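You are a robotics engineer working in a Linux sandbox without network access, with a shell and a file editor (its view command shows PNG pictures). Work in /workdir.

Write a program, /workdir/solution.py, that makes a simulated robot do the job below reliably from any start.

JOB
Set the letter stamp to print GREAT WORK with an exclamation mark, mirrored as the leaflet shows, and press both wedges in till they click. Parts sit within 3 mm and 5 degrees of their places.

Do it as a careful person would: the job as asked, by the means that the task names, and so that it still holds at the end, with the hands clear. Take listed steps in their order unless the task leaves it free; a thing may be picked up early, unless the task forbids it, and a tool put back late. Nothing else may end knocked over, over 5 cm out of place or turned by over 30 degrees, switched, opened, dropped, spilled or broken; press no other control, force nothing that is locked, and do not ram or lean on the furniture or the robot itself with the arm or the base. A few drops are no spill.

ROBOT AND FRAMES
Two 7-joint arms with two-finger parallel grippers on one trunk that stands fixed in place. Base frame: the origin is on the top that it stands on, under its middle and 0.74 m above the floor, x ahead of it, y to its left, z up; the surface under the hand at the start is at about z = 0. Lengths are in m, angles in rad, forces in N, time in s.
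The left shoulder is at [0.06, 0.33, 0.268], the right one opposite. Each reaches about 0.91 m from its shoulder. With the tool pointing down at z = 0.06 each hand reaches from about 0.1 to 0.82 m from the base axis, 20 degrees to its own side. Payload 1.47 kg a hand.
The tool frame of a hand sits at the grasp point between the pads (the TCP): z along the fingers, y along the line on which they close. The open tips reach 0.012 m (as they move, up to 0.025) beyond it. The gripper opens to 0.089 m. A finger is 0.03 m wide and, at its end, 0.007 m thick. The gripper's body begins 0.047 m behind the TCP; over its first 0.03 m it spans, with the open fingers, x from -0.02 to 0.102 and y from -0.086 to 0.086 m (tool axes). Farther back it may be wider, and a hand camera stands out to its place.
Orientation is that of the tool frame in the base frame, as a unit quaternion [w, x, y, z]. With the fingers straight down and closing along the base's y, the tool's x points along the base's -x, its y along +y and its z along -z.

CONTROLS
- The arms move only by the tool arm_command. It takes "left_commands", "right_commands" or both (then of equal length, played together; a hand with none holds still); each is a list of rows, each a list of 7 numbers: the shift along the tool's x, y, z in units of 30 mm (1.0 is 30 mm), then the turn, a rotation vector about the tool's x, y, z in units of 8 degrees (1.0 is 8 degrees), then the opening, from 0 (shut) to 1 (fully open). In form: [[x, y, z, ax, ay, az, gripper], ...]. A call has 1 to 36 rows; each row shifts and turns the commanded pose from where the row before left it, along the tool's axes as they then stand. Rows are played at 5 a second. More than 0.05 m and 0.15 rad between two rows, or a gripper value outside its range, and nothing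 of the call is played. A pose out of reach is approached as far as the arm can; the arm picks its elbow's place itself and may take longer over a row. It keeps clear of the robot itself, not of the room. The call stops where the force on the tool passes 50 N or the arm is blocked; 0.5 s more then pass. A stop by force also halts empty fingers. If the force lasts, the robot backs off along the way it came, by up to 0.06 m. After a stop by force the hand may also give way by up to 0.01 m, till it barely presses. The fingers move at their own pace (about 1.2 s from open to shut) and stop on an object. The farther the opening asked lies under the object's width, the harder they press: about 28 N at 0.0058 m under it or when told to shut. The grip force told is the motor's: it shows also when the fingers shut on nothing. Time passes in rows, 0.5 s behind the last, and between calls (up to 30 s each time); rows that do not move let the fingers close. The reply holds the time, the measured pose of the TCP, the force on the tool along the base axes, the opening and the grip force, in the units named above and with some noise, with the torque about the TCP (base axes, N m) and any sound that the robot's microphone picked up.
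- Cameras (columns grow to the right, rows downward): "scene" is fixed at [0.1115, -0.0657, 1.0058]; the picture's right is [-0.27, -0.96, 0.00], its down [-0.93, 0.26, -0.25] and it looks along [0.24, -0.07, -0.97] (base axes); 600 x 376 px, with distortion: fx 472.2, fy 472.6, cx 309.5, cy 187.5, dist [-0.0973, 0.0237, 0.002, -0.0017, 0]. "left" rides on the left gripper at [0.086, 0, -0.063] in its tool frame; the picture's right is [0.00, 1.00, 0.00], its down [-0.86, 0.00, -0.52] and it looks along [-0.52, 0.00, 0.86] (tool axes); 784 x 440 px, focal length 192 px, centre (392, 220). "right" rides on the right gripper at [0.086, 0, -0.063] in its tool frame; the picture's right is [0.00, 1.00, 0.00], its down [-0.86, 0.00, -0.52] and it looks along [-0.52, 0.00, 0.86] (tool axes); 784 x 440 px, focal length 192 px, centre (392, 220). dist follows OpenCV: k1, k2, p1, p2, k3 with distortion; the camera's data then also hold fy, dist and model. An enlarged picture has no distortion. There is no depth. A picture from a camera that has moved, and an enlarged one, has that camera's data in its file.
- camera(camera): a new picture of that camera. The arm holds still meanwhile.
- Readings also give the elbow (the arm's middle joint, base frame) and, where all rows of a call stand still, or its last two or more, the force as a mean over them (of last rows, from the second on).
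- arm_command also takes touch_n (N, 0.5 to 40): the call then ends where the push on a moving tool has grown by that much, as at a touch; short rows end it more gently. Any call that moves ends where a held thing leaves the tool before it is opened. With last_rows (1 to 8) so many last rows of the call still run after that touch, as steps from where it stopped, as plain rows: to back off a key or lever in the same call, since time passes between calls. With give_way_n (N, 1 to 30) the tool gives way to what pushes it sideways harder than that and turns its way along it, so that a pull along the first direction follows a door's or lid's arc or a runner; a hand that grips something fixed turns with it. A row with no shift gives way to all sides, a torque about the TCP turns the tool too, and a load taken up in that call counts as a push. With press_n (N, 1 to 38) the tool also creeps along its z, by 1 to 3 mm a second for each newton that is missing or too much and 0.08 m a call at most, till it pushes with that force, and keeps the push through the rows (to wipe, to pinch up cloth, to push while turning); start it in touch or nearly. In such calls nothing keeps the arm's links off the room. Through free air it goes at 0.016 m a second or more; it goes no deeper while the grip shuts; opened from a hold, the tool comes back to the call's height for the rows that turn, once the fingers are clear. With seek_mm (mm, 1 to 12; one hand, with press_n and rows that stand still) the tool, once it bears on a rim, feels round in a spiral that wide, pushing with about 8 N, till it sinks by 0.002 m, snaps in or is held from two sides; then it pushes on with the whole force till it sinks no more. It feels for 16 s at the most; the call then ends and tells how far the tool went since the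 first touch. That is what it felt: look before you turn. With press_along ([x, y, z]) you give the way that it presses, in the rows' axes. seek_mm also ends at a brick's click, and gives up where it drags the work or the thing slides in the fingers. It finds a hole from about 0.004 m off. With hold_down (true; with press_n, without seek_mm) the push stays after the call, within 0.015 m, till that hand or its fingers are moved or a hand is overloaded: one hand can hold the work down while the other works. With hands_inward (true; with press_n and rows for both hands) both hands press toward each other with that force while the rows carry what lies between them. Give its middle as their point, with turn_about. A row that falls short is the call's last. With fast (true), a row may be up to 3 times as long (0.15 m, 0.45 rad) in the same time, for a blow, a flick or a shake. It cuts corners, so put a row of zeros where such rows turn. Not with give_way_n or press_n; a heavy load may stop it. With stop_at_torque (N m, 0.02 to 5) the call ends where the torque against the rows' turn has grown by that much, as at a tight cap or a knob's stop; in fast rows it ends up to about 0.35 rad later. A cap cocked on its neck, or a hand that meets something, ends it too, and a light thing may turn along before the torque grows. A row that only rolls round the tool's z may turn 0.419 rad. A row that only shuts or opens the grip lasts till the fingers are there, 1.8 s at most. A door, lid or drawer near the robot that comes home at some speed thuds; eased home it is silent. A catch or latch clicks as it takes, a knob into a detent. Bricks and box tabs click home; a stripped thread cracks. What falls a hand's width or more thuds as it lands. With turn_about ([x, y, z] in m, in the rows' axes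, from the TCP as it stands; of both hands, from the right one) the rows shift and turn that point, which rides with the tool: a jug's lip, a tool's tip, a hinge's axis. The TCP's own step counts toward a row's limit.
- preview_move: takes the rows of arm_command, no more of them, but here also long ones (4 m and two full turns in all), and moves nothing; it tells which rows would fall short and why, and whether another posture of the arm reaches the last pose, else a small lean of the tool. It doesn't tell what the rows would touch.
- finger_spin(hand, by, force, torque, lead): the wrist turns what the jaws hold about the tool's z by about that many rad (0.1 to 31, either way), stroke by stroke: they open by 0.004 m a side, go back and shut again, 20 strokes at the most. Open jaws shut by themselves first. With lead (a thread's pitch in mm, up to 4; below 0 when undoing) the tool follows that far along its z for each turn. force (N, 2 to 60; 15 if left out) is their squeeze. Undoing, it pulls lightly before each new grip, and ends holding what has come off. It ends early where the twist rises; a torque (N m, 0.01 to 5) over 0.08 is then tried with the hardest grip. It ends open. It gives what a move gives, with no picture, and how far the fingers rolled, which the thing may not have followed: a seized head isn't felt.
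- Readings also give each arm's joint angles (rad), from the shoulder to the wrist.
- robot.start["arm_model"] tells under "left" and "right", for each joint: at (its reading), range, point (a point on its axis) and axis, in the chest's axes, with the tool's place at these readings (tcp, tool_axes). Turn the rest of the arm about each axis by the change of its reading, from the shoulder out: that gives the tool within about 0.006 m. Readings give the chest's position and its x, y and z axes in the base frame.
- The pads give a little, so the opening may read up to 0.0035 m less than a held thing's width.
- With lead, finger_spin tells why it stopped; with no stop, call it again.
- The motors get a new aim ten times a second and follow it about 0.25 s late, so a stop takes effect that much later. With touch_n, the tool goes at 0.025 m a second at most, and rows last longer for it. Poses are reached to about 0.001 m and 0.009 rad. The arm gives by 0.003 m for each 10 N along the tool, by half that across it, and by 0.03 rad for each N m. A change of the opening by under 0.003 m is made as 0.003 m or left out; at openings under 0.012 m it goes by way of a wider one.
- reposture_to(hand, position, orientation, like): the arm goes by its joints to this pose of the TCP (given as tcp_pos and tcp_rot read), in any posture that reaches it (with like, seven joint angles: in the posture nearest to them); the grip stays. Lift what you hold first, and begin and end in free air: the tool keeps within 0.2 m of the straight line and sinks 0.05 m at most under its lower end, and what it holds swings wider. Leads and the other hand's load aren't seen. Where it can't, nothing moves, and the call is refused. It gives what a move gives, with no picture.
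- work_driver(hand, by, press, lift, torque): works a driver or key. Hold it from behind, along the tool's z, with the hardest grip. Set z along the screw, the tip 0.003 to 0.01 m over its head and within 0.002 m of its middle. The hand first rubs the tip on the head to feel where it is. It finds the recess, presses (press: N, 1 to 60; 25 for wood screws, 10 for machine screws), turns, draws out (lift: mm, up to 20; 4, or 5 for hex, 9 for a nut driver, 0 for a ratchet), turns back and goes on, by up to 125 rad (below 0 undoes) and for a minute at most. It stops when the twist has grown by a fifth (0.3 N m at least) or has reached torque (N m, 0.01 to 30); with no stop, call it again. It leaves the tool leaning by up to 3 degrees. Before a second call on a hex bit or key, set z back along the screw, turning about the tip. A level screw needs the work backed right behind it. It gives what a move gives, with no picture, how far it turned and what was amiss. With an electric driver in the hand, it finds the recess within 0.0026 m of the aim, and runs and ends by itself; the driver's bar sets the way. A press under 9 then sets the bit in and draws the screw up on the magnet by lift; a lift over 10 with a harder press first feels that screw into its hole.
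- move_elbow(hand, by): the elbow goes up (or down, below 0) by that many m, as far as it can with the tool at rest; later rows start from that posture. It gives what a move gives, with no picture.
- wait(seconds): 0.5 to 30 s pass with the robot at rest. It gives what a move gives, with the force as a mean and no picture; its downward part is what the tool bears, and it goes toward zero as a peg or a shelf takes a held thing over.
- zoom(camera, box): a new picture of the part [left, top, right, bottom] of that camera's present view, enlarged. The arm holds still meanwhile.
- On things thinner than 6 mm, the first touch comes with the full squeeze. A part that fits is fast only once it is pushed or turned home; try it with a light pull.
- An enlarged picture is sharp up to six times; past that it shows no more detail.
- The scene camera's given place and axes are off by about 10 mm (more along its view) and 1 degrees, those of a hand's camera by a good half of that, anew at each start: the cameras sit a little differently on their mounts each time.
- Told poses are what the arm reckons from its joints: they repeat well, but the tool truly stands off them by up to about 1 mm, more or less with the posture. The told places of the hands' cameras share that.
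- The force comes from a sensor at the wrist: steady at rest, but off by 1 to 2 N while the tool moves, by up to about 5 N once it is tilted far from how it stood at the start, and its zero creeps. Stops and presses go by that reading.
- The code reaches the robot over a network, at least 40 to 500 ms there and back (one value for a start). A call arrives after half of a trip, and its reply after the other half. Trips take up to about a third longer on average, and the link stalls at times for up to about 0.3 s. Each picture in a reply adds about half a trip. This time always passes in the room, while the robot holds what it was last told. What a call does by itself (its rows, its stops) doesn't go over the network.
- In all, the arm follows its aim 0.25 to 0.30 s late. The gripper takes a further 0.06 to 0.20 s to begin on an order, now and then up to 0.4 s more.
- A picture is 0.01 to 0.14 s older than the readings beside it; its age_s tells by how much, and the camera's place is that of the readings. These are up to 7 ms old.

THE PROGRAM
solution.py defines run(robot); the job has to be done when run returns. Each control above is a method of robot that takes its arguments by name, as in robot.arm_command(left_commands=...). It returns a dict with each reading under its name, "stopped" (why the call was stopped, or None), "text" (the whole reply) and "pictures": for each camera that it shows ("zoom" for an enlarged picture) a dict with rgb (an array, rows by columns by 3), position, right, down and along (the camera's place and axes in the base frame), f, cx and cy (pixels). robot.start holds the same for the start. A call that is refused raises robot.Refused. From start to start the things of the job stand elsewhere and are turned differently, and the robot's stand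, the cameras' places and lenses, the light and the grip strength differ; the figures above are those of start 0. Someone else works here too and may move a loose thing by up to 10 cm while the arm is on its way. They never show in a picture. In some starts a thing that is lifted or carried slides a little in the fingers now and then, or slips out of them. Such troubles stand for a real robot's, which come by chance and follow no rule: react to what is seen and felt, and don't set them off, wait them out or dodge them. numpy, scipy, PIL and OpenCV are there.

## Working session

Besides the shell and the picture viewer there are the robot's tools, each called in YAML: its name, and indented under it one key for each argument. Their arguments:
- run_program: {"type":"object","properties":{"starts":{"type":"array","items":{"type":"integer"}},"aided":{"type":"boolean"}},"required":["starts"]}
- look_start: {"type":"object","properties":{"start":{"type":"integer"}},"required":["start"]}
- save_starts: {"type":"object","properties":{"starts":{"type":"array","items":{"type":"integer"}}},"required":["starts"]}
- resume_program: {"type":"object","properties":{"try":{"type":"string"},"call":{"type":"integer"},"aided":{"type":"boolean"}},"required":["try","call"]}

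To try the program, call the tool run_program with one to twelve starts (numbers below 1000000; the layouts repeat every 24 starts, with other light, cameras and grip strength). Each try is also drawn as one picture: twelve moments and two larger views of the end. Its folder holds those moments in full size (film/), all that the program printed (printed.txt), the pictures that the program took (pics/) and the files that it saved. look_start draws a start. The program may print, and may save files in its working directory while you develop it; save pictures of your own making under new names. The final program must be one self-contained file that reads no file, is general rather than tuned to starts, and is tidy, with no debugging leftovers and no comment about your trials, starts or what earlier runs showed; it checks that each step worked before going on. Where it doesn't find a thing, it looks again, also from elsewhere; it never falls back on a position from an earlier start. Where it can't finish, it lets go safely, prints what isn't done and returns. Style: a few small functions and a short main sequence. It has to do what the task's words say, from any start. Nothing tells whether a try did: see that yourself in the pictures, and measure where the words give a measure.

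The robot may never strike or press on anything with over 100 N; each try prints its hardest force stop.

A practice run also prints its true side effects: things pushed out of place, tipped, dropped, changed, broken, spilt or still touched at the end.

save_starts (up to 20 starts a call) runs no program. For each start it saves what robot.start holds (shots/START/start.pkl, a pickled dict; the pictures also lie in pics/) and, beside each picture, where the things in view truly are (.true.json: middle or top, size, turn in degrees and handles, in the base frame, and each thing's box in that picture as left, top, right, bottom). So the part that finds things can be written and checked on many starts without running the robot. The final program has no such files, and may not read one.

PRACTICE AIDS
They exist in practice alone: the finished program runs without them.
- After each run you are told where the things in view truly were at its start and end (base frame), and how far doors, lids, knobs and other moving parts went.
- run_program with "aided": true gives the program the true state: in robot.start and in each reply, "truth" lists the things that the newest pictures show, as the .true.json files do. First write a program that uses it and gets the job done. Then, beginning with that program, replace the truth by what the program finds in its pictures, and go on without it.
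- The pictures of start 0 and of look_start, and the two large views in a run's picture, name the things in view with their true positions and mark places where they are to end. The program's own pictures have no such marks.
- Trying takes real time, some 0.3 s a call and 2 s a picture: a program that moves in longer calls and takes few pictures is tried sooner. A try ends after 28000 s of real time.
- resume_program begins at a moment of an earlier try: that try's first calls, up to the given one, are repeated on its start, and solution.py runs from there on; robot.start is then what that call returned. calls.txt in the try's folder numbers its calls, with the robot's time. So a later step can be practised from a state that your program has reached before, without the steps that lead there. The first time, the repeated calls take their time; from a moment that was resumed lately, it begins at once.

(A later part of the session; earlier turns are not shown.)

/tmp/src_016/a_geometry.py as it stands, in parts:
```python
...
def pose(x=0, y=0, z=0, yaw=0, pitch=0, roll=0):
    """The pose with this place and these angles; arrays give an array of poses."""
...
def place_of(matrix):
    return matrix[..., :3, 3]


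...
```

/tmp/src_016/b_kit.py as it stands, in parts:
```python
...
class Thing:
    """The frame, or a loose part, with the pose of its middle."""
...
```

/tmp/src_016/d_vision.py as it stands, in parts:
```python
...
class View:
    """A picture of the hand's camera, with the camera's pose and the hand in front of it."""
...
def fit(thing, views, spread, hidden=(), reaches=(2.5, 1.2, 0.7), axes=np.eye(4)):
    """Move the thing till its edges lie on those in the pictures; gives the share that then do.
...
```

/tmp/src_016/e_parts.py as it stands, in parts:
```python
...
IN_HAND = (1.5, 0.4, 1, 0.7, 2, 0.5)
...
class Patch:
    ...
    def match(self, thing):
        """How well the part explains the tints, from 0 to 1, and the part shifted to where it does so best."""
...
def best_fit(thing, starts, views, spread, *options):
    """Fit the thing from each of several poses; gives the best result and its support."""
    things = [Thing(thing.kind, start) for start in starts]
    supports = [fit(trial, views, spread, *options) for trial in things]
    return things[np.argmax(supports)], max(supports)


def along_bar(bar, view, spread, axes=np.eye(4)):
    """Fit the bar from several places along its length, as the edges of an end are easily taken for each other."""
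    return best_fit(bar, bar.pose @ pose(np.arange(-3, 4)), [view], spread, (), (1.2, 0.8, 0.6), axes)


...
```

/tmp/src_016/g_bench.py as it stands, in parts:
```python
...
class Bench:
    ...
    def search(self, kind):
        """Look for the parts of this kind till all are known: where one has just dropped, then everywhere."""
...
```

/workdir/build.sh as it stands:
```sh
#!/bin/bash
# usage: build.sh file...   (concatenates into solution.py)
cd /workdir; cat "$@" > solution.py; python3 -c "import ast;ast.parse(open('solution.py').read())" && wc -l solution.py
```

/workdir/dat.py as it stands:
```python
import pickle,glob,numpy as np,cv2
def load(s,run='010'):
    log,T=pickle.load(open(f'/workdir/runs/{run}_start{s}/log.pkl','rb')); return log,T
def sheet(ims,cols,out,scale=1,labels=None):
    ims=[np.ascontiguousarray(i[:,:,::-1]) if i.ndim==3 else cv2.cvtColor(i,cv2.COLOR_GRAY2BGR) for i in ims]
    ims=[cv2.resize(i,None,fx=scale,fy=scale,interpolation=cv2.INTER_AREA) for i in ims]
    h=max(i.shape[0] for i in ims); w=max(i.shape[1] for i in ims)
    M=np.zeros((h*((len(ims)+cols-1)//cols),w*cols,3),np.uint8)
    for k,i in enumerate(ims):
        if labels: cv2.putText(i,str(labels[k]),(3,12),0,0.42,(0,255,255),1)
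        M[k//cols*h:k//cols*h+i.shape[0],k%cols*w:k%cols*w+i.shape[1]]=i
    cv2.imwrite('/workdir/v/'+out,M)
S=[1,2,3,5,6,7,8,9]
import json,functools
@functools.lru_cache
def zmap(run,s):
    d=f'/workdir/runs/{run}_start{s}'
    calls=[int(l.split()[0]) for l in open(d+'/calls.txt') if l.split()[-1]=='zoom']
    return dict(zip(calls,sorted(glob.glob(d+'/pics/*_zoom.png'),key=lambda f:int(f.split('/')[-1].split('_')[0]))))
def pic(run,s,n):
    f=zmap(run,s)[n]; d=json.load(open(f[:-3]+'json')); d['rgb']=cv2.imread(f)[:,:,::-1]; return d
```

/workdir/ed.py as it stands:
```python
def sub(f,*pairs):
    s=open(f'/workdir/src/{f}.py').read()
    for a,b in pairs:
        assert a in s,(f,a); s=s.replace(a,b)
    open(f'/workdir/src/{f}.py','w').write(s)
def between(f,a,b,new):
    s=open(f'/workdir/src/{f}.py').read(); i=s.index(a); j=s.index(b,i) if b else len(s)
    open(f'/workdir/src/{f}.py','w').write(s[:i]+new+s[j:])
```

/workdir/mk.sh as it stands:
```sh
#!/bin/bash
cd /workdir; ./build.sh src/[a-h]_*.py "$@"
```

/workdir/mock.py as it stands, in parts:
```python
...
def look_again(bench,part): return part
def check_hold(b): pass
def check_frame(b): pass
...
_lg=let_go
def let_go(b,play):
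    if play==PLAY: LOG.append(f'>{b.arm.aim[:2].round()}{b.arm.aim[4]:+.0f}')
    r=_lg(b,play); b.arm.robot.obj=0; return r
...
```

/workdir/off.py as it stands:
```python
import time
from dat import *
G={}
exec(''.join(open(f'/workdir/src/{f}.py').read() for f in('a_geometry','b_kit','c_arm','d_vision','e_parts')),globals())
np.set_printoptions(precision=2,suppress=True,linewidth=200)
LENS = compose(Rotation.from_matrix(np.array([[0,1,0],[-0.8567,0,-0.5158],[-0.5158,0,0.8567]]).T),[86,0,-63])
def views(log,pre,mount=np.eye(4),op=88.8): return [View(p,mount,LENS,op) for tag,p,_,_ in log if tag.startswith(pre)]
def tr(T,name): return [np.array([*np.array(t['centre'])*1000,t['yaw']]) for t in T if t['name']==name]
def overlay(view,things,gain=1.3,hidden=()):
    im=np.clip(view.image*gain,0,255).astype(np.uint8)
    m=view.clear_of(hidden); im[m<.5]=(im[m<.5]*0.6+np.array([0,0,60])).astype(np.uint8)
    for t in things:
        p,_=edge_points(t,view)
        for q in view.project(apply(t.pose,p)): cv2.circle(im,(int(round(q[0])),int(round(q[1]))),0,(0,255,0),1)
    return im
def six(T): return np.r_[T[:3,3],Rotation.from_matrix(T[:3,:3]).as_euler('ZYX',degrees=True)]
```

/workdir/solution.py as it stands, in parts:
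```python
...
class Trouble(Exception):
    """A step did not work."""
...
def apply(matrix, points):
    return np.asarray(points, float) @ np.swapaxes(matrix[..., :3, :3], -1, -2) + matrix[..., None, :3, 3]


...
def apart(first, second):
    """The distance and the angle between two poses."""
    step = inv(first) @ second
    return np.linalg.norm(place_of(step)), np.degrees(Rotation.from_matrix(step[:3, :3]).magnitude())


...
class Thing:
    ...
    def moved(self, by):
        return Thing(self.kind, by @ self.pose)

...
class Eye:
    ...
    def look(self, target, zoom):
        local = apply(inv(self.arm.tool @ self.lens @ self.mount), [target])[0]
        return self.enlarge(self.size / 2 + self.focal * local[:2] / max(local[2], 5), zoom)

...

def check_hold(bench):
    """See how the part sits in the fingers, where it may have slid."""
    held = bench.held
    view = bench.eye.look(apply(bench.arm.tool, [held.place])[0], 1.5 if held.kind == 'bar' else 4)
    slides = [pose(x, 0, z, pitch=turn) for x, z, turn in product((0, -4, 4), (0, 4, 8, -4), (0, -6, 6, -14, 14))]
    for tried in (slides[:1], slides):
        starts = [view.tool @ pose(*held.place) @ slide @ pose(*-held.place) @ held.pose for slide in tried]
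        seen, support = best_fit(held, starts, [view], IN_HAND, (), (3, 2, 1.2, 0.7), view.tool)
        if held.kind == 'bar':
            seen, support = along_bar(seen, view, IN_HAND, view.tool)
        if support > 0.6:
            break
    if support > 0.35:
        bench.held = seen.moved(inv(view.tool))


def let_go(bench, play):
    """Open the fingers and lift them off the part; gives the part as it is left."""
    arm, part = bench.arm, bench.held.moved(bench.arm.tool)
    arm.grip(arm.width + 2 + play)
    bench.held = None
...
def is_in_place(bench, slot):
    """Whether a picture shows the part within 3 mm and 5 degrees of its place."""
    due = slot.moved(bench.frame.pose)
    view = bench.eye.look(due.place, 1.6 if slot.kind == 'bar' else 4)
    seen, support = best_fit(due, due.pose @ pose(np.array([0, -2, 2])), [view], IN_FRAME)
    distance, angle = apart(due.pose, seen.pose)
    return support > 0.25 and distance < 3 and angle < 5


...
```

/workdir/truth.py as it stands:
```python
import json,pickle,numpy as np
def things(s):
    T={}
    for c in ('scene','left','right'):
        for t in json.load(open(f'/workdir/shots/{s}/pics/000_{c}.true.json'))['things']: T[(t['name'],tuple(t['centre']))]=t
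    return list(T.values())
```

```bash
cd /workdir && cat src/a_geometry.py src/c_arm.py src/f_plan.py
```

```text
"""Set the letter stamp to GREAT WORK! and lock both lines with their wedges.

The right hand does the job with its own camera; the left one is parked.  Lengths are in mm and
angles in degrees.  A pose is a 4x4 matrix in the base frame.  A stop is a pose of the tool written
as (x, y, z, yaw, pitch): yaw is the heading of the camera's side, a positive pitch lowers that side.
"""
from collections import Counter, namedtuple
from functools import lru_cache
from itertools import islice, product
from operator import itemgetter

import cv2
import numpy as np
from numpy.linalg import inv
from scipy import ndimage
from scipy.spatial.transform import Rotation

SHOULDER = np.array([60, -330, 268])


class Trouble(Exception):
    """A step did not work."""


class FrameMoved(Trouble):
    """The frame has to be found anew."""


# ---------------------------------------------------------------------------------------- geometry

def pose(x=0, y=0, z=0, yaw=0, pitch=0, roll=0):
    """The pose with this place and these angles; arrays give an array of poses."""
    values = np.stack(np.broadcast_arrays(x, y, z, yaw, pitch, roll), -1).astype(float)
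    flat = values.reshape(-1, 6)
    out = np.tile(np.eye(4), (len(flat), 1, 1))
    out[:, :3, :3] = Rotation.from_euler('ZYX', flat[:, 3:], degrees=True).as_matrix()
    out[:, :3, 3] = flat[:, :3]
    return out.reshape(values.shape[:-1] + (4, 4))


def compose(rotation, place):
    out = np.eye(4)
    out[:3, :3], out[:3, 3] = rotation.as_matrix(), place
    return out


def apply(matrix, points):
    return np.asarray(points, float) @ np.swapaxes(matrix[..., :3, :3], -1, -2) + matrix[..., None, :3, 3]


def place_of(matrix):
    return matrix[..., :3, 3]


def yaw_of(matrix):
    return np.degrees(np.arctan2(matrix[..., 1, 0], matrix[..., 0, 0]))


def apart(first, second):
    """The distance and the angle between two poses."""
    step = inv(first) @ second
    return np.linalg.norm(place_of(step)), np.degrees(Rotation.from_matrix(step[:3, :3]).magnitude())


def flat_distance(first, second):
    return np.linalg.norm(first[..., :2] - second[..., :2], axis=-1)


def inside(points, area):
    """Which points lie over the area, given by its lowest and highest x, y."""
    return ((points[..., :2] > area[0]) & (points[..., :2] < area[1])).all(-1)


def wrap(angle, period=360):
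    return (angle + period / 2) % period - period / 2


def tool_pose(stops):
    return pose(*np.moveaxis(np.asarray(stops, float), -1, 0), roll=180)


def bearing(place):
    x, y = np.moveaxis(np.asarray(place)[..., :2] - SHOULDER[:2], -1, 0)
    return np.degrees(np.arctan2(y, x))


def stop_of(tool):
    """The stop of a tool pose; the yaw is written so that the wrist never turns through its end stop."""
    ahead = bearing(place_of(tool))
    angles = np.stack([ahead + wrap(yaw_of(tool) - ahead), -np.degrees(np.arcsin(tool[..., 2, 0]))], -1)
    return np.concatenate([place_of(tool), angles], -1)


def swung(stop, place):
    """The stop taken to another place, with the wrist left as it is."""
    return np.array([*place, stop[3] + bearing(place) - bearing(stop), stop[4]])


def raised(stop, by):
    return stop + np.array([0, 0, by, 0, 0])


def steps_along(stops, shift, turn):
    """Fill in between the stops (of one route or of many) so that no step is longer than given."""
    stops = np.asarray(stops, float)
    legs = [stops[..., :1, :]]
    for k in range(stops.shape[-2] - 1):
        start, way = stops[..., k:k + 1, :], np.diff(stops[..., k:k + 2, :], axis=-2)
        count = int(np.ceil(max(np.linalg.norm(way[..., :3], axis=-1).max() / shift,
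                                np.linalg.norm(way[..., 3:], axis=-1).max() / turn, 1e-9)))
        legs.append(start + way * np.arange(1, count + 1)[:, None] / count)
    return np.concatenate(legs, -2)


def clearance(centres, radii, boxes):
    """How far the balls (..., n, 3) stay from the boxes, each given as (pose, half size, padding)."""
    least = np.full(centres.shape[:-2], np.inf)
    for where, half, padding in boxes:
        outside = np.maximum(np.abs((centres - place_of(where)) @ where[:3, :3]) - half, 0)
        gaps = np.sqrt(np.einsum('...i,...i', outside, outside)) - radii - padding
        least = np.minimum(least, gaps.min(-1))
    return least


# ----------------------------------------------------------------------------------------- the arm

TIPS = 24.9                       # how far the nearly shut fingertips reach beyond the TCP
FINGER = 30                       # a finger's width
FULL_OPENING = 88.8
FAST, CARRY, SLOW, CREEP = 220, 110, 25, 6        # mm/s


def hand_balls(opening):
    """Balls (x, y, z, radius) that fill the fingers, their links, the gripper and its camera."""
    tips = TIPS - 13 * (opening / FULL_OPENING) ** 3
    balls = [(x, side * (opening / 2 + 3.5), tips - back, 4)
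             for side in (-1, 1) for x in (-11, -4, 4, 11) for back in (4, 13, 23, 34)]
    for side in (-1, 1):
        balls += [(0, side * (opening / 2 + 13), -26, 17), (0, side * (opening / 2 + 21), -48, 21),
                  (18, side * 28, -90, 24), (-18, side * 28, -90, 24)]
    balls += [(0, 0, -125, 52), (0, 0, -175, 48), (0, 0, -225, 48), (50, 0, -90, 20), (84, 0, -68, 23)]
    return np.array(balls, float)


class Chain:
    """The right arm's kinematics, worked out for many postures at once."""

    def __init__(self, start):
        model, chest = start['arm_model']['right'], np.array(start['chest position'])
        self.zero = np.array(model['at'])
        self.low, self.high = np.array(model['range']).T
        self.points = 1000 * (model['point'] + chest)
        self.axes = model['axis'] / np.linalg.norm(model['axis'], axis=1, keepdims=True)
        self.cross = np.cross(np.eye(3), self.axes[:, None])
        self.tool = compose(Rotation.from_matrix(np.transpose(model['tool_axes'])), 1000 * (model['tcp'] + chest))

    def forward(self, joints):
        """The tool's poses, and the points and directions of the joints' axes."""
        link, points, axes = np.tile(np.eye(4), (len(joints), 1, 1)), [], []
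        for point, axis, cross, angle in zip(self.points, self.axes, self.cross, (joints - self.zero).T):
            points.append(link[:, :3, :3] @ point + place_of(link))
            axes.append(link[:, :3, :3] @ axis)
            sin, cos = np.sin(angle)[:, None, None], np.cos(angle)[:, None, None]
            link[:, :3, :3] = link[:, :3, :3] @ (np.eye(3) + sin * cross + (1 - cos) * cross @ cross)
            link[:, :3, 3] = points[-1] - link[:, :3, :3] @ point
        return link @ self.tool, np.stack(points, 1), np.stack(axes, 1)

    def solve(self, joints, goals, rounds):
        """Change the joints as little as takes the tool to its goals; also tells where that worked."""
        for _ in range(rounds):
            tools, points, axes = self.forward(joints)
            turns = Rotation.from_matrix(goals[:, :3, :3] @ tools[:, :3, :3].transpose(0, 2, 1)).as_rotvec()
            error = np.concatenate([place_of(goals - tools) / 1000, 0.3 * turns], 1)
            slopes = np.concatenate([np.cross(axes, place_of(tools)[:, None] - points) / 1000, 0.3 * axes], 2)
            normal = slopes.transpose(0, 2, 1) @ slopes + 1e-4 * np.eye(6)
            step = (slopes @ np.linalg.solve(normal, error[..., None]))[..., 0]
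            joints = joints + step / np.maximum(1, np.abs(step).max(1, keepdims=True) / 0.4)
        within = ((joints > self.low + 0.05) & (joints < self.high - 0.05)).all(1)
        return joints, within & (np.linalg.norm(error, axis=1) < 2e-3)

    def postures(self, stops):
        """The plain elbow-up posture at each of these stops, and where there is one."""
        stops = np.asarray(stops)
        seeds = np.tile([0, -0.4, 0, 2.3, 0, 1.2, 0], (len(stops), 1))
        seeds[:, 0], seeds[:, 6] = np.radians([bearing(stops), bearing(stops) - stops[:, 3]])
        return self.solve(seeds, tool_pose(stops), 12)

    def follow(self, joints, tools):
        """Which paths (routes, steps, 4, 4) the arm can follow, and where its forearm passes."""
        able, forearms = np.ones(len(joints), bool), []
        for goals in tools.swapaxes(0, 1):
            joints, reached = self.solve(joints, goals, 3)
            able &= reached
            _, points, axes = self.forward(joints)
            forearms.append(points[:, 4:5] - axes[:, 4:5] * np.array([0, 100, 200, 300])[:, None])
        return able, np.concatenate(forearms, 1)


def read_tool(reply, hand='right'):
    w, x, y, z = reply[hand + '_tcp_rot']
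    return compose(Rotation.from_quat([x, y, z, w]), 1000 * np.array(reply[hand + '_tcp_pos']))


def rows_through(tools, opening):
    steps = inv(tools[:-1]) @ tools[1:]
    turns = Rotation.from_matrix(steps[:, :3, :3]).as_rotvec(degrees=True)
    return np.c_[place_of(steps) / 30, turns / 8, np.full(len(steps), opening / FULL_OPENING)].tolist()


def reposture(robot, hand, stop, like):
    x, y, z, w = Rotation.from_matrix(tool_pose(stop)[:3, :3]).as_quat()
    try:
        return robot.reposture_to(hand=hand, position=[v / 1000 for v in stop[:3]], orientation=[w, x, y, z],
                                  like=list(like))
    except robot.Refused:
        return None


def park_left_arm(robot):
    """Straight up, then out to its own side."""
    tool = read_tool(robot.start, 'left')
    lift = np.linspace(0, max(450 - tool[2, 3], 1), 12)
    robot.arm_command(left_commands=rows_through(pose(z=lift) @ tool, FULL_OPENING))
    reposture(robot, 'left', (330, 650, 450, 0, 0), (-0.7, 0, 0, 1.5, 0, 1.6, -0.7))


class Arm:
    """The right arm.  It keeps the commanded stop (aim) beside the last readings."""

    def __init__(self, robot):
        self.robot, self.chain, self.opening, self.clicks = robot, Chain(robot.start), FULL_OPENING, 0
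        self.note(robot.start)
        self.aim = stop_of(self.tool)

    def note(self, reply):
        self.reply, self.tool, self.width = reply, read_tool(reply), 1000 * reply['right_width']
        self.joints = np.array(reply['right_joint angles'])
        self.clicks += any(sound in reply['text'].partition('heard')[2] for sound in ('snap', 'click'))

    def jump(self, stop):
        """Go by the joints to a stop high above the table; False if that can't be done."""
        (joints,), (able,) = self.chain.postures([stop])
        reply = able and reposture(self.robot, 'right', stop, joints)
        if reply:
            self.note(reply)
            self.aim = stop_of(self.tool) if reply['stopped'] else np.array(stop, float)
        return bool(reply) and not reply['stopped']

    def play(self, rows, **options):
        for first in range(0, len(rows), 36):
            self.note(self.robot.arm_command(right_commands=rows[first:first + 36], **options))
            if self.reply['stopped']:
                self.aim = stop_of(self.tool)
                return False
        return True

    def move(self, *stops, speed=FAST, **options):
        """Go through the stops in straight lines; False if something stopped the arm."""
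        path = steps_along([self.aim, *stops], speed / 5, 8)
        self.aim = path[-1]
        return len(path) == 1 or self.play(rows_through(tool_pose(path), self.opening), **options)

    def can_follow(self, route):
        rows = rows_through(tool_pose(steps_along([self.aim, *route], 150, 30)), self.opening)
        return not rows or 'fall short' not in self.robot.preview_move(right_commands=rows[:36])['text']

    def grip(self, opening):
        self.opening = opening
        return self.play([[0] * 6 + [opening / FULL_OPENING]] * 2)


# ---------------------------------------------------------------------------------------- planning

HOME = np.array([320, -150, 280])
HOVER = 50                        # the height above a grip from which the hand looks, and at which it carries
PLAY = 14                         # how much wider than a part the fingers open
Grip = namedtuple('Grip', 'stop width cost stance')                       # stance: the best that it can give the part
ROBOT = [*((pose(*SHOULDER[:2] * (1, side), 150), np.array([1, 1, 150]), 72) for side in (-1, 1)),  # the columns
         (pose(-40, 0, 150), np.array([1, 1, 150]), 58),                  # the trunk and its bracket
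         (pose(-20, 0, 200), np.array([55, 40, 130]), 8)]


def leeway(tools, balls, boxes):
    """How far the hand stays from the boxes, and all of it but the fingers from the table."""
    centres, bulky = apply(tools, balls[:, :3]), balls[:, 3] > 10
    return np.minimum(clearance(centres, balls[:, 3], boxes), (centres[..., 2] - balls[:, 3])[..., bulky].min(-1) - 4)


def ways(start, goal, rise):
    """Routes to a goal by way of the stop above it: the straight one, and two along lanes in front of the robot."""
    above = raised(goal, rise)
    level = max(start[2], above[2])
    yield [start, (2 * start + above) / 3, (start + 2 * above) / 3, above, goal]
    for lane in (345, 400):
        yield [start, swung(start, (lane, start[1], level)), swung(above, (lane, goal[1], level)), above, goal]


def routes_to(arm, goals, costs, rise, balls, boxes):
    """The goals that the arm reaches with room to spare, the cheapest first: each one's number and route."""
    room = leeway(tool_pose(goals), balls, boxes)
    costs = costs - np.minimum(room, 6)
    order = [k for k in np.argsort(costs) if room[k] > 0]
    order = np.array(order)[arm.chain.postures(goals[order])[1]] if order else []
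    least = min(leeway(tool_pose(arm.aim), balls, boxes) - 1, 0)
    for first in range(0, min(len(order), 96), 12):
        numbers = np.repeat(order[first:first + 12], 3)
        routes = np.array([way for k in numbers[::3] for way in ways(arm.aim, goals[k], rise)])
        tools = tool_pose(steps_along(routes, 15, 6))
        able, forearms = arm.chain.follow(np.tile(arm.joints, (len(routes), 1)), tools)
        room = leeway(tools, balls, boxes)
        able &= (room.min(1) > least) & (clearance(forearms, 50, boxes[len(ROBOT):]) > 0)
        length = np.linalg.norm(np.diff(routes[..., :3], axis=1), axis=2).sum(1)
        total = costs[numbers] + length / 200 - np.minimum(room, 25).mean(1) / 2
        yield from ((numbers[k], routes[k, 1:]) for k in np.argsort(total) if able[k])


def plan(arm, goals, *options):
    """The first of those that the robot's own preview agrees with, or None."""
    choices = islice(routes_to(arm, np.array(goals), *options), 15) if len(goals) else []
    return next((choice for choice in choices if arm.can_follow(choice[1])), None)


def grip_stop(part, yaw, pitch, shift, level):
    """The fingertips' middle lies shift toward the camera from the part's middle, their low corner at level."""
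    tips = pose(*part.place[:2], level + FINGER / 2 * abs(np.sin(np.radians(pitch))), yaw) @ pose(shift)
    return stop_of(tips @ pose(pitch=pitch, roll=180) @ pose(z=-TIPS))


def setting_grips(part):
    """Grips that can take an upright part into the frame: above the bar, and clear of its neighbour."""
    shift, level = (0, 3) if part.kind == 'bar' else ((FINGER - part.size[0]) / 2 + 1, 15.7)
    return [Grip(grip_stop(part, yaw_of(part.pose) + turn, 0, sign * shift, level), part.size[1], 0, 1)
            for turn, sign in ((0, -1), (180, 1)) if part.upright]


def landings(held):
    """The ways to stand a held part on the table, the best first: its stance, the tool's pitch and height,
    and how far the fingertips then stay above the table."""
    found = []
    for down in np.r_[held.pose[:3, :3].T, -held.pose[:3, :3].T]:
        pitch, height = np.arctan2(down[0], down[2]), (held.corners() @ down).max()
        spare = height - TIPS * np.cos(pitch) - FINGER / 2 * abs(np.sin(pitch))
        if abs(down[1]) < 0.7 and -75 < np.degrees(pitch) < 42:
            found.append((held.stance(-down), np.degrees(pitch), height, spare))
    return sorted(found, reverse=True)


def pad_area(held):
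    """How many square mm of a held part's side lie on a finger."""
    spots = apply(held.pose, np.stack(np.meshgrid(*[np.linspace(-0.45, 0.45, 10)] * 3), -1).reshape(-1, 3) * held.size)
    side = held.size.prod() / held.size[np.abs(held.pose[1, :3]).argmax()]
    return side * ((np.abs(spots[:, 0]) < FINGER / 2) & (spots[:, 2] < TIPS)).mean()


def fetching_grips(part):
    """Grips that can take a part from the table to a better place, or stand it up."""
    level, found = max(part.place[2] - 12, 2), []
    axes = [axis for axis in range(3) if abs(part.pose[2, axis]) < 0.5 and part.size[axis] < 40]
    for axis, side, pitch in product(axes, (-90, 90), (0, 12, -12, 22, -22, 35, -35, -45, -68)):
        options, shifts = [], np.arange(-12, 13, 2)
        stops = grip_stop(part, np.degrees(np.arctan2(*part.pose[1::-1, axis])) + side, pitch, shifts, level)
        for stop, shift, tool in zip(stops, shifts, tool_pose(stops)):
            held = part.moved(inv(tool))
            area = min(pad_area(held), 300)
            options += [Grip(stop, part.size[axis], abs(pitch) / 6 + abs(shift) / 10 - area / 20 - 60 * stance, stance)
                        for stance, _, _, spare in landings(held) if area > 60 and spare > 0.5]
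        found += sorted(options, key=lambda grip: grip.cost)[:1]
    return found


def rough_grips(part, heading):
    """Wide grips from any side and at any level, for a part that lies in a tight place or askew."""
    if part.kind == 'bar':
        width, yaws, levels = 22, yaw_of(part.pose) + np.array([0, 180]), np.arange(2, 44, 3)
    else:
        width, yaws, levels = 36, heading + np.arange(0, 360, 15), (2, RIM + 2, BAR_TOP + 1.5, TYPE_TOP + 1.5)
    top = part.top if isinstance(part, Stray) else part.corners()[:, 2].max()
    levels = [level for level in levels if level < max(top - 3, 3)]
    yaw, pitch, shift, level = np.transpose(list(product(yaws, (0, -20, 20, -40), range(-16, 17, 4), levels)))
    costs = np.maximum(level - top + 25, 0) + abs(shift) / 2 + abs(pitch) / 4 + abs(wrap(yaw - yaws[0], 90)) / 8
    return [Grip(stop, width, cost, 0) for stop, cost in zip(grip_stop(part, yaw, pitch, shift, level), costs)]


def can_go_on(arm, part, moves, boxes):
    """For each of the moves of a resting part, whether the hand could then set it, or stand it up further."""
    grips = setting_grips(part) or [grip for grip in fetching_grips(part) if grip.stance > part.stance((0, 0, 1))]
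    if not grips:
        return np.zeros(len(moves))
    tools = (moves[:, None] @ tool_pose([grip.stop for grip in grips])).reshape(-1, 4, 4)
    able = (leeway(tools, hand_balls(26 + PLAY), boxes) > 4) & arm.chain.postures(stop_of(tools))[1]
    return able.reshape(len(moves), -1).any(1)


def rise_over(part):
    """How far the hand rises from a grip to get clear of the part."""
    return HOVER + max(part.corners()[:, 2].max() - 2 * HOVER, 0) * 1.3


def load_balls(held):
    """Balls along the edges of a held part."""
    corners = held.corners()
    points = np.concatenate([held.place + share * (corners - held.place) for share in (0.35, 0.7, 1)])
    return np.c_[points, np.full(len(points), 1)]


def gap_between(part, other):
    return clearance(load_balls(part)[:, :3], 0, [other.box()])
```

```bash
cd /workdir && cat > t30.py <<'E'
from off import *
st=pickle.load(open('runs/016_start32/state00.pkl','rb'))
v=View(pic('016',32,72),st['mount'],LENS,16)
held=Thing('bar',inv(v.tool)@pose(285.5,-58.3,56.1,-90.2))
for xs in (range(-70,71,7),range(-72,73,6),range(-72,73,4)):
    t=time.time()
    starts=[v.tool@pose(*held.place)@pose(x)@pose(*-held.place)@held.pose for x in xs]
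    seen,q=best_fit(held,starts,[v],IN_HAND,(),(3,2,1.2,0.7),v.tool)
    print(six(seen.pose),q)
    seen,q=along_bar(seen,v,IN_HAND,v.tool); print(six(seen.pose),q,time.time()-t)
cv2.imwrite('v/t30.png',overlay(v,[seen])[:,:,::-1])
E
python3 t30.py
```

```text
[285.73  -9.17  56.6  -90.35   0.27  -0.01] 0.7087120199860641
[285.75  -8.23  56.9  -90.35  -0.05  -0.01] 0.7302967433402214 0.34517788887023926
[285.77  -4.22  56.68 -90.26   0.08  -0.02] 0.7142857142857143
[285.79  -2.48  57.06 -90.31  -0.72  -0.02] 0.7559289460184544 0.39353489875793457
[285.76  -5.86  56.52 -90.31   1.01  -0.02] 0.7496555682941201
[285.78  -4.9   56.77 -90.33   0.63  -0.02] 0.7272727272727273 0.545058012008667
```

View /workdir/v/t30.png

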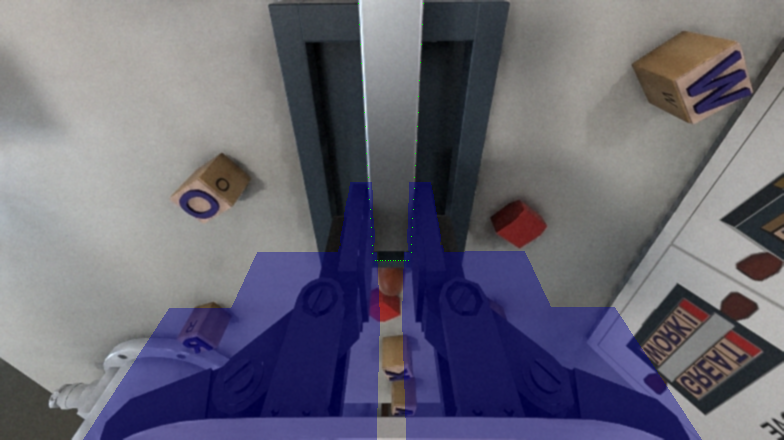

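```bash
cd /workdir && cat > t31.py <<'E'
import re
from off import *
for d in sorted(glob.glob('runs/01[1-6]_start*')):
    run,s=re.match(r'runs/(\d+)_start(\d+)',d).groups(); s=int(s)
    try: st=pickle.load(open(d+'/state00.pkl','rb'))
    except Exception: continue
    stage=''; done=set()
    for l in open(d+'/log.txt'):
        m=re.search(r'>> (\S+)',l)
        if m: stage=m.group(1)
        m=re.match(r'\[(\d+) t\d+\] best_fit bar 7 \[([^\]]*)\].* q([\d.]+)',l)
        if not m or stage!='set_in_frame' or m.group(1) in done: continue
        n=int(m.group(1)); done.add(m.group(1))
        v=View(pic(run,s,n),st['mount'],LENS,16); got=pose(*np.array(m.group(2).split(),float))
        held=Thing('bar',inv(v.tool)@got); res=[]
        for x in range(-72,73,6):
            th=Thing('bar',v.tool@pose(*held.place)@pose(x)@pose(*-held.place)@held.pose)
            q=fit(th,[v],IN_HAND,(),(3,2,1.2,0.7),v.tool); res.append((q,np.linalg.norm(th.place-place_of(got))))
        res=np.array(res); print(run,s,n,'q',m.group(3),'near %.2f far %.2f'%(res[res[:,1]<8,0].max(),res[res[:,1]>20,0].max()))
E
python3 t31.py
```

```text
012 10 77 q 0.77 near 0.70 far 0.47
012 11 57 q 0.66 near 0.55 far 0.49
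012 2 56 q 0.76 near 0.76 far 0.46
012 3 63 q 0.84 near 0.82 far 0.44
012 4 76 q 0.75 near 0.73 far 0.39
012 5 56 q 0.65 near 0.63 far 0.61
012 6 62 q 0.81 near 0.78 far 0.67
012 7 57 q 0.73 near 0.70 far 0.47
012 8 77 q 0.79 near 0.80 far 0.42
012 9 59 q 0.62 near 0.60 far 0.45
013 0 630 q 0.72 near 0.70 far 0.50
014 1 111 q 0.74 near 0.69 far 0.47
014 2 109 q 0.78 near 0.74 far 0.31
014 3 115 q 0.74 near 0.74 far 0.45
014 4 108 q 0.77 near 0.74 far 0.38
015 26 138 q 0.68 near 0.61 far 0.53
015 31 116 q 0.79 near 0.77 far 0.46
016 24 74 q 0.89 near 0.88 far 0.58
016 25 58 q 0.76 near 0.81 far 0.56
016 27 55 q 0.74 near 0.73 far 0.46
016 28 93 q 0.71 near 0.72 far 0.46
016 29 55 q 0.73 near 0.66 far 0.41
016 30 56 q 0.67 near 0.65 far 0.51
016 32 72 q 0.36 near 0.37 far 0.74
016 32 143 q 0.72 near 0.70 far 0.56
016 33 55 q 0.82 near 0.82 far 0.47
016 34 55 q 0.81 near 0.79 far 0.47
016 35 55 q 0.77 near 0.79 far 0.41
```

```bash
cd /workdir && python3 - <<'E'
from ed import *
between('h_handle','def check_hold','def let_go','''def check_hold(bench):
    """See how the part sits in the fingers, where it may have slid."""
    held = bench.held
    view = bench.eye.look(apply(bench.arm.tool, [held.place])[0], 1.5 if held.kind == 'bar' else 4)
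    slides = [pose(x, 0, z, pitch=turn) for x, z, turn in product((0, -4, 4), (0, 4, 8, -4), (0, -6, 6, -14, 14))]
    searches = [(slides[:1], 0.6), (slides, 0.45)] + [(pose(np.arange(-72, 73, 6)), 0)] * (held.kind == 'bar')
    for tried, enough in searches:
        starts = [view.tool @ pose(*held.place) @ slide @ pose(*-held.place) @ held.pose for slide in tried]
        seen, support = best_fit(held, starts, [view], IN_HAND, (), (3, 2, 1.2, 0.7), view.tool)
        if held.kind == 'bar':
            seen, support = along_bar(seen, view, IN_HAND, view.tool)
        if support > enough:
            break
    if support > 0.35:
        bench.held = seen.moved(inv(view.tool))
    if apart(held.pose, bench.held.pose)[0] > 20:
        raise Trouble(f'the {held.kind} sits too far off in the fingers')


''')
sub('h_handle',("    return support > 0.25 and distance < 3 and angle < 5","    return support > (0.3 if slot.kind == 'bar' else 0.25) and distance < 3 and angle < 5"))
E
grep -h -A1 ">> is_in_place" runs/01[2-6]_start*/log.txt | grep best_fit | sed 's/.*best_fit \([^ ]*\) .* q\([0-9.]*\).*/\1 \2/' | sort -k2 -n | head -20 | tr '\n' ';'; ./mk.sh && python3 -c "import solution" && cat mock.py | head -30; awk 'length>120' solution.py | wc -l; wc -l solution.py
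```

```text
bar 0.23;bar 0.39;bar 0.40;wedge 0.43;wedge 0.44;wedge 0.45;wedge 0.45;wedge 0.45;wedge 0.45;wedge 0.45;wedge 0.45;bar 0.46;wedge 0.46;wedge 0.47;wedge 0.47;wedge 0.47;bar 0.48;wedge 0.48;bar 0.49;wedge 0.49;1421 solution.py
import sys,pickle,time,glob
from truth import things
exec(''.join(open(f).read() for f in sorted(glob.glob('/workdir/src/[a-h]_*.py'))),globals())
np.set_printoptions(precision=1,suppress=True,linewidth=200)
class Fake:
    Refused=KeyError
    def __init__(s,n):
        s.start=pickle.load(open(f'shots/{n}/start.pkl','rb')); s.ch=Chain(s.start); s.q=np.array(s.start['right_joint angles']); s.T=read_tool(s.start); s.w=88.8; s.t=0; s.obj=0
    def rep(s):
        x,y,z,w=Rotation.from_matrix(s.T[:3,:3]).as_quat()
        return {'right_tcp_pos':s.T[:3,3]/1000,'right_tcp_rot':[w,x,y,z],'right_width':max(s.w,s.obj)/1000,'right_joint angles':s.q,'stopped':None,'text':'heard: snap'}
    def arm_command(s,right_commands=(),**k):
        for r in right_commands:
            s.T=s.T@compose(Rotation.from_rotvec(np.array(r[3:6])*8,degrees=True),np.array(r[:3])*30); s.w=r[6]*88.8; s.t+=.2
            q,ok=s.ch.solve(s.q[None],s.T[None],4); s.q=q[0]
            if not ok[0]: s.bad+=1
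        s.t+=.8
        return s.rep()
    bad=0
    def preview_move(s,**k): return {'text':''}
    def reposture_to(s,hand,position,orientation,like):
        s.q=np.array(like); w,x,y,z=orientation; s.T=compose(Rotation.from_quat([x,y,z,w]),np.array(position)*1000); s.t+=3; return s.rep()
def look_again(bench,part): return part
def check_hold(b): pass
def check_frame(b): pass
def is_in_place(b,s): return True
_take=take
def take(b,part,stop,widths):
    b.arm.robot.obj=np.mean(widths); LOG.append(f'{part.kind}{stop[4]:+.0f}'); _take(b,part,stop,widths)
_lg=let_go
0
1421 solution.py
```

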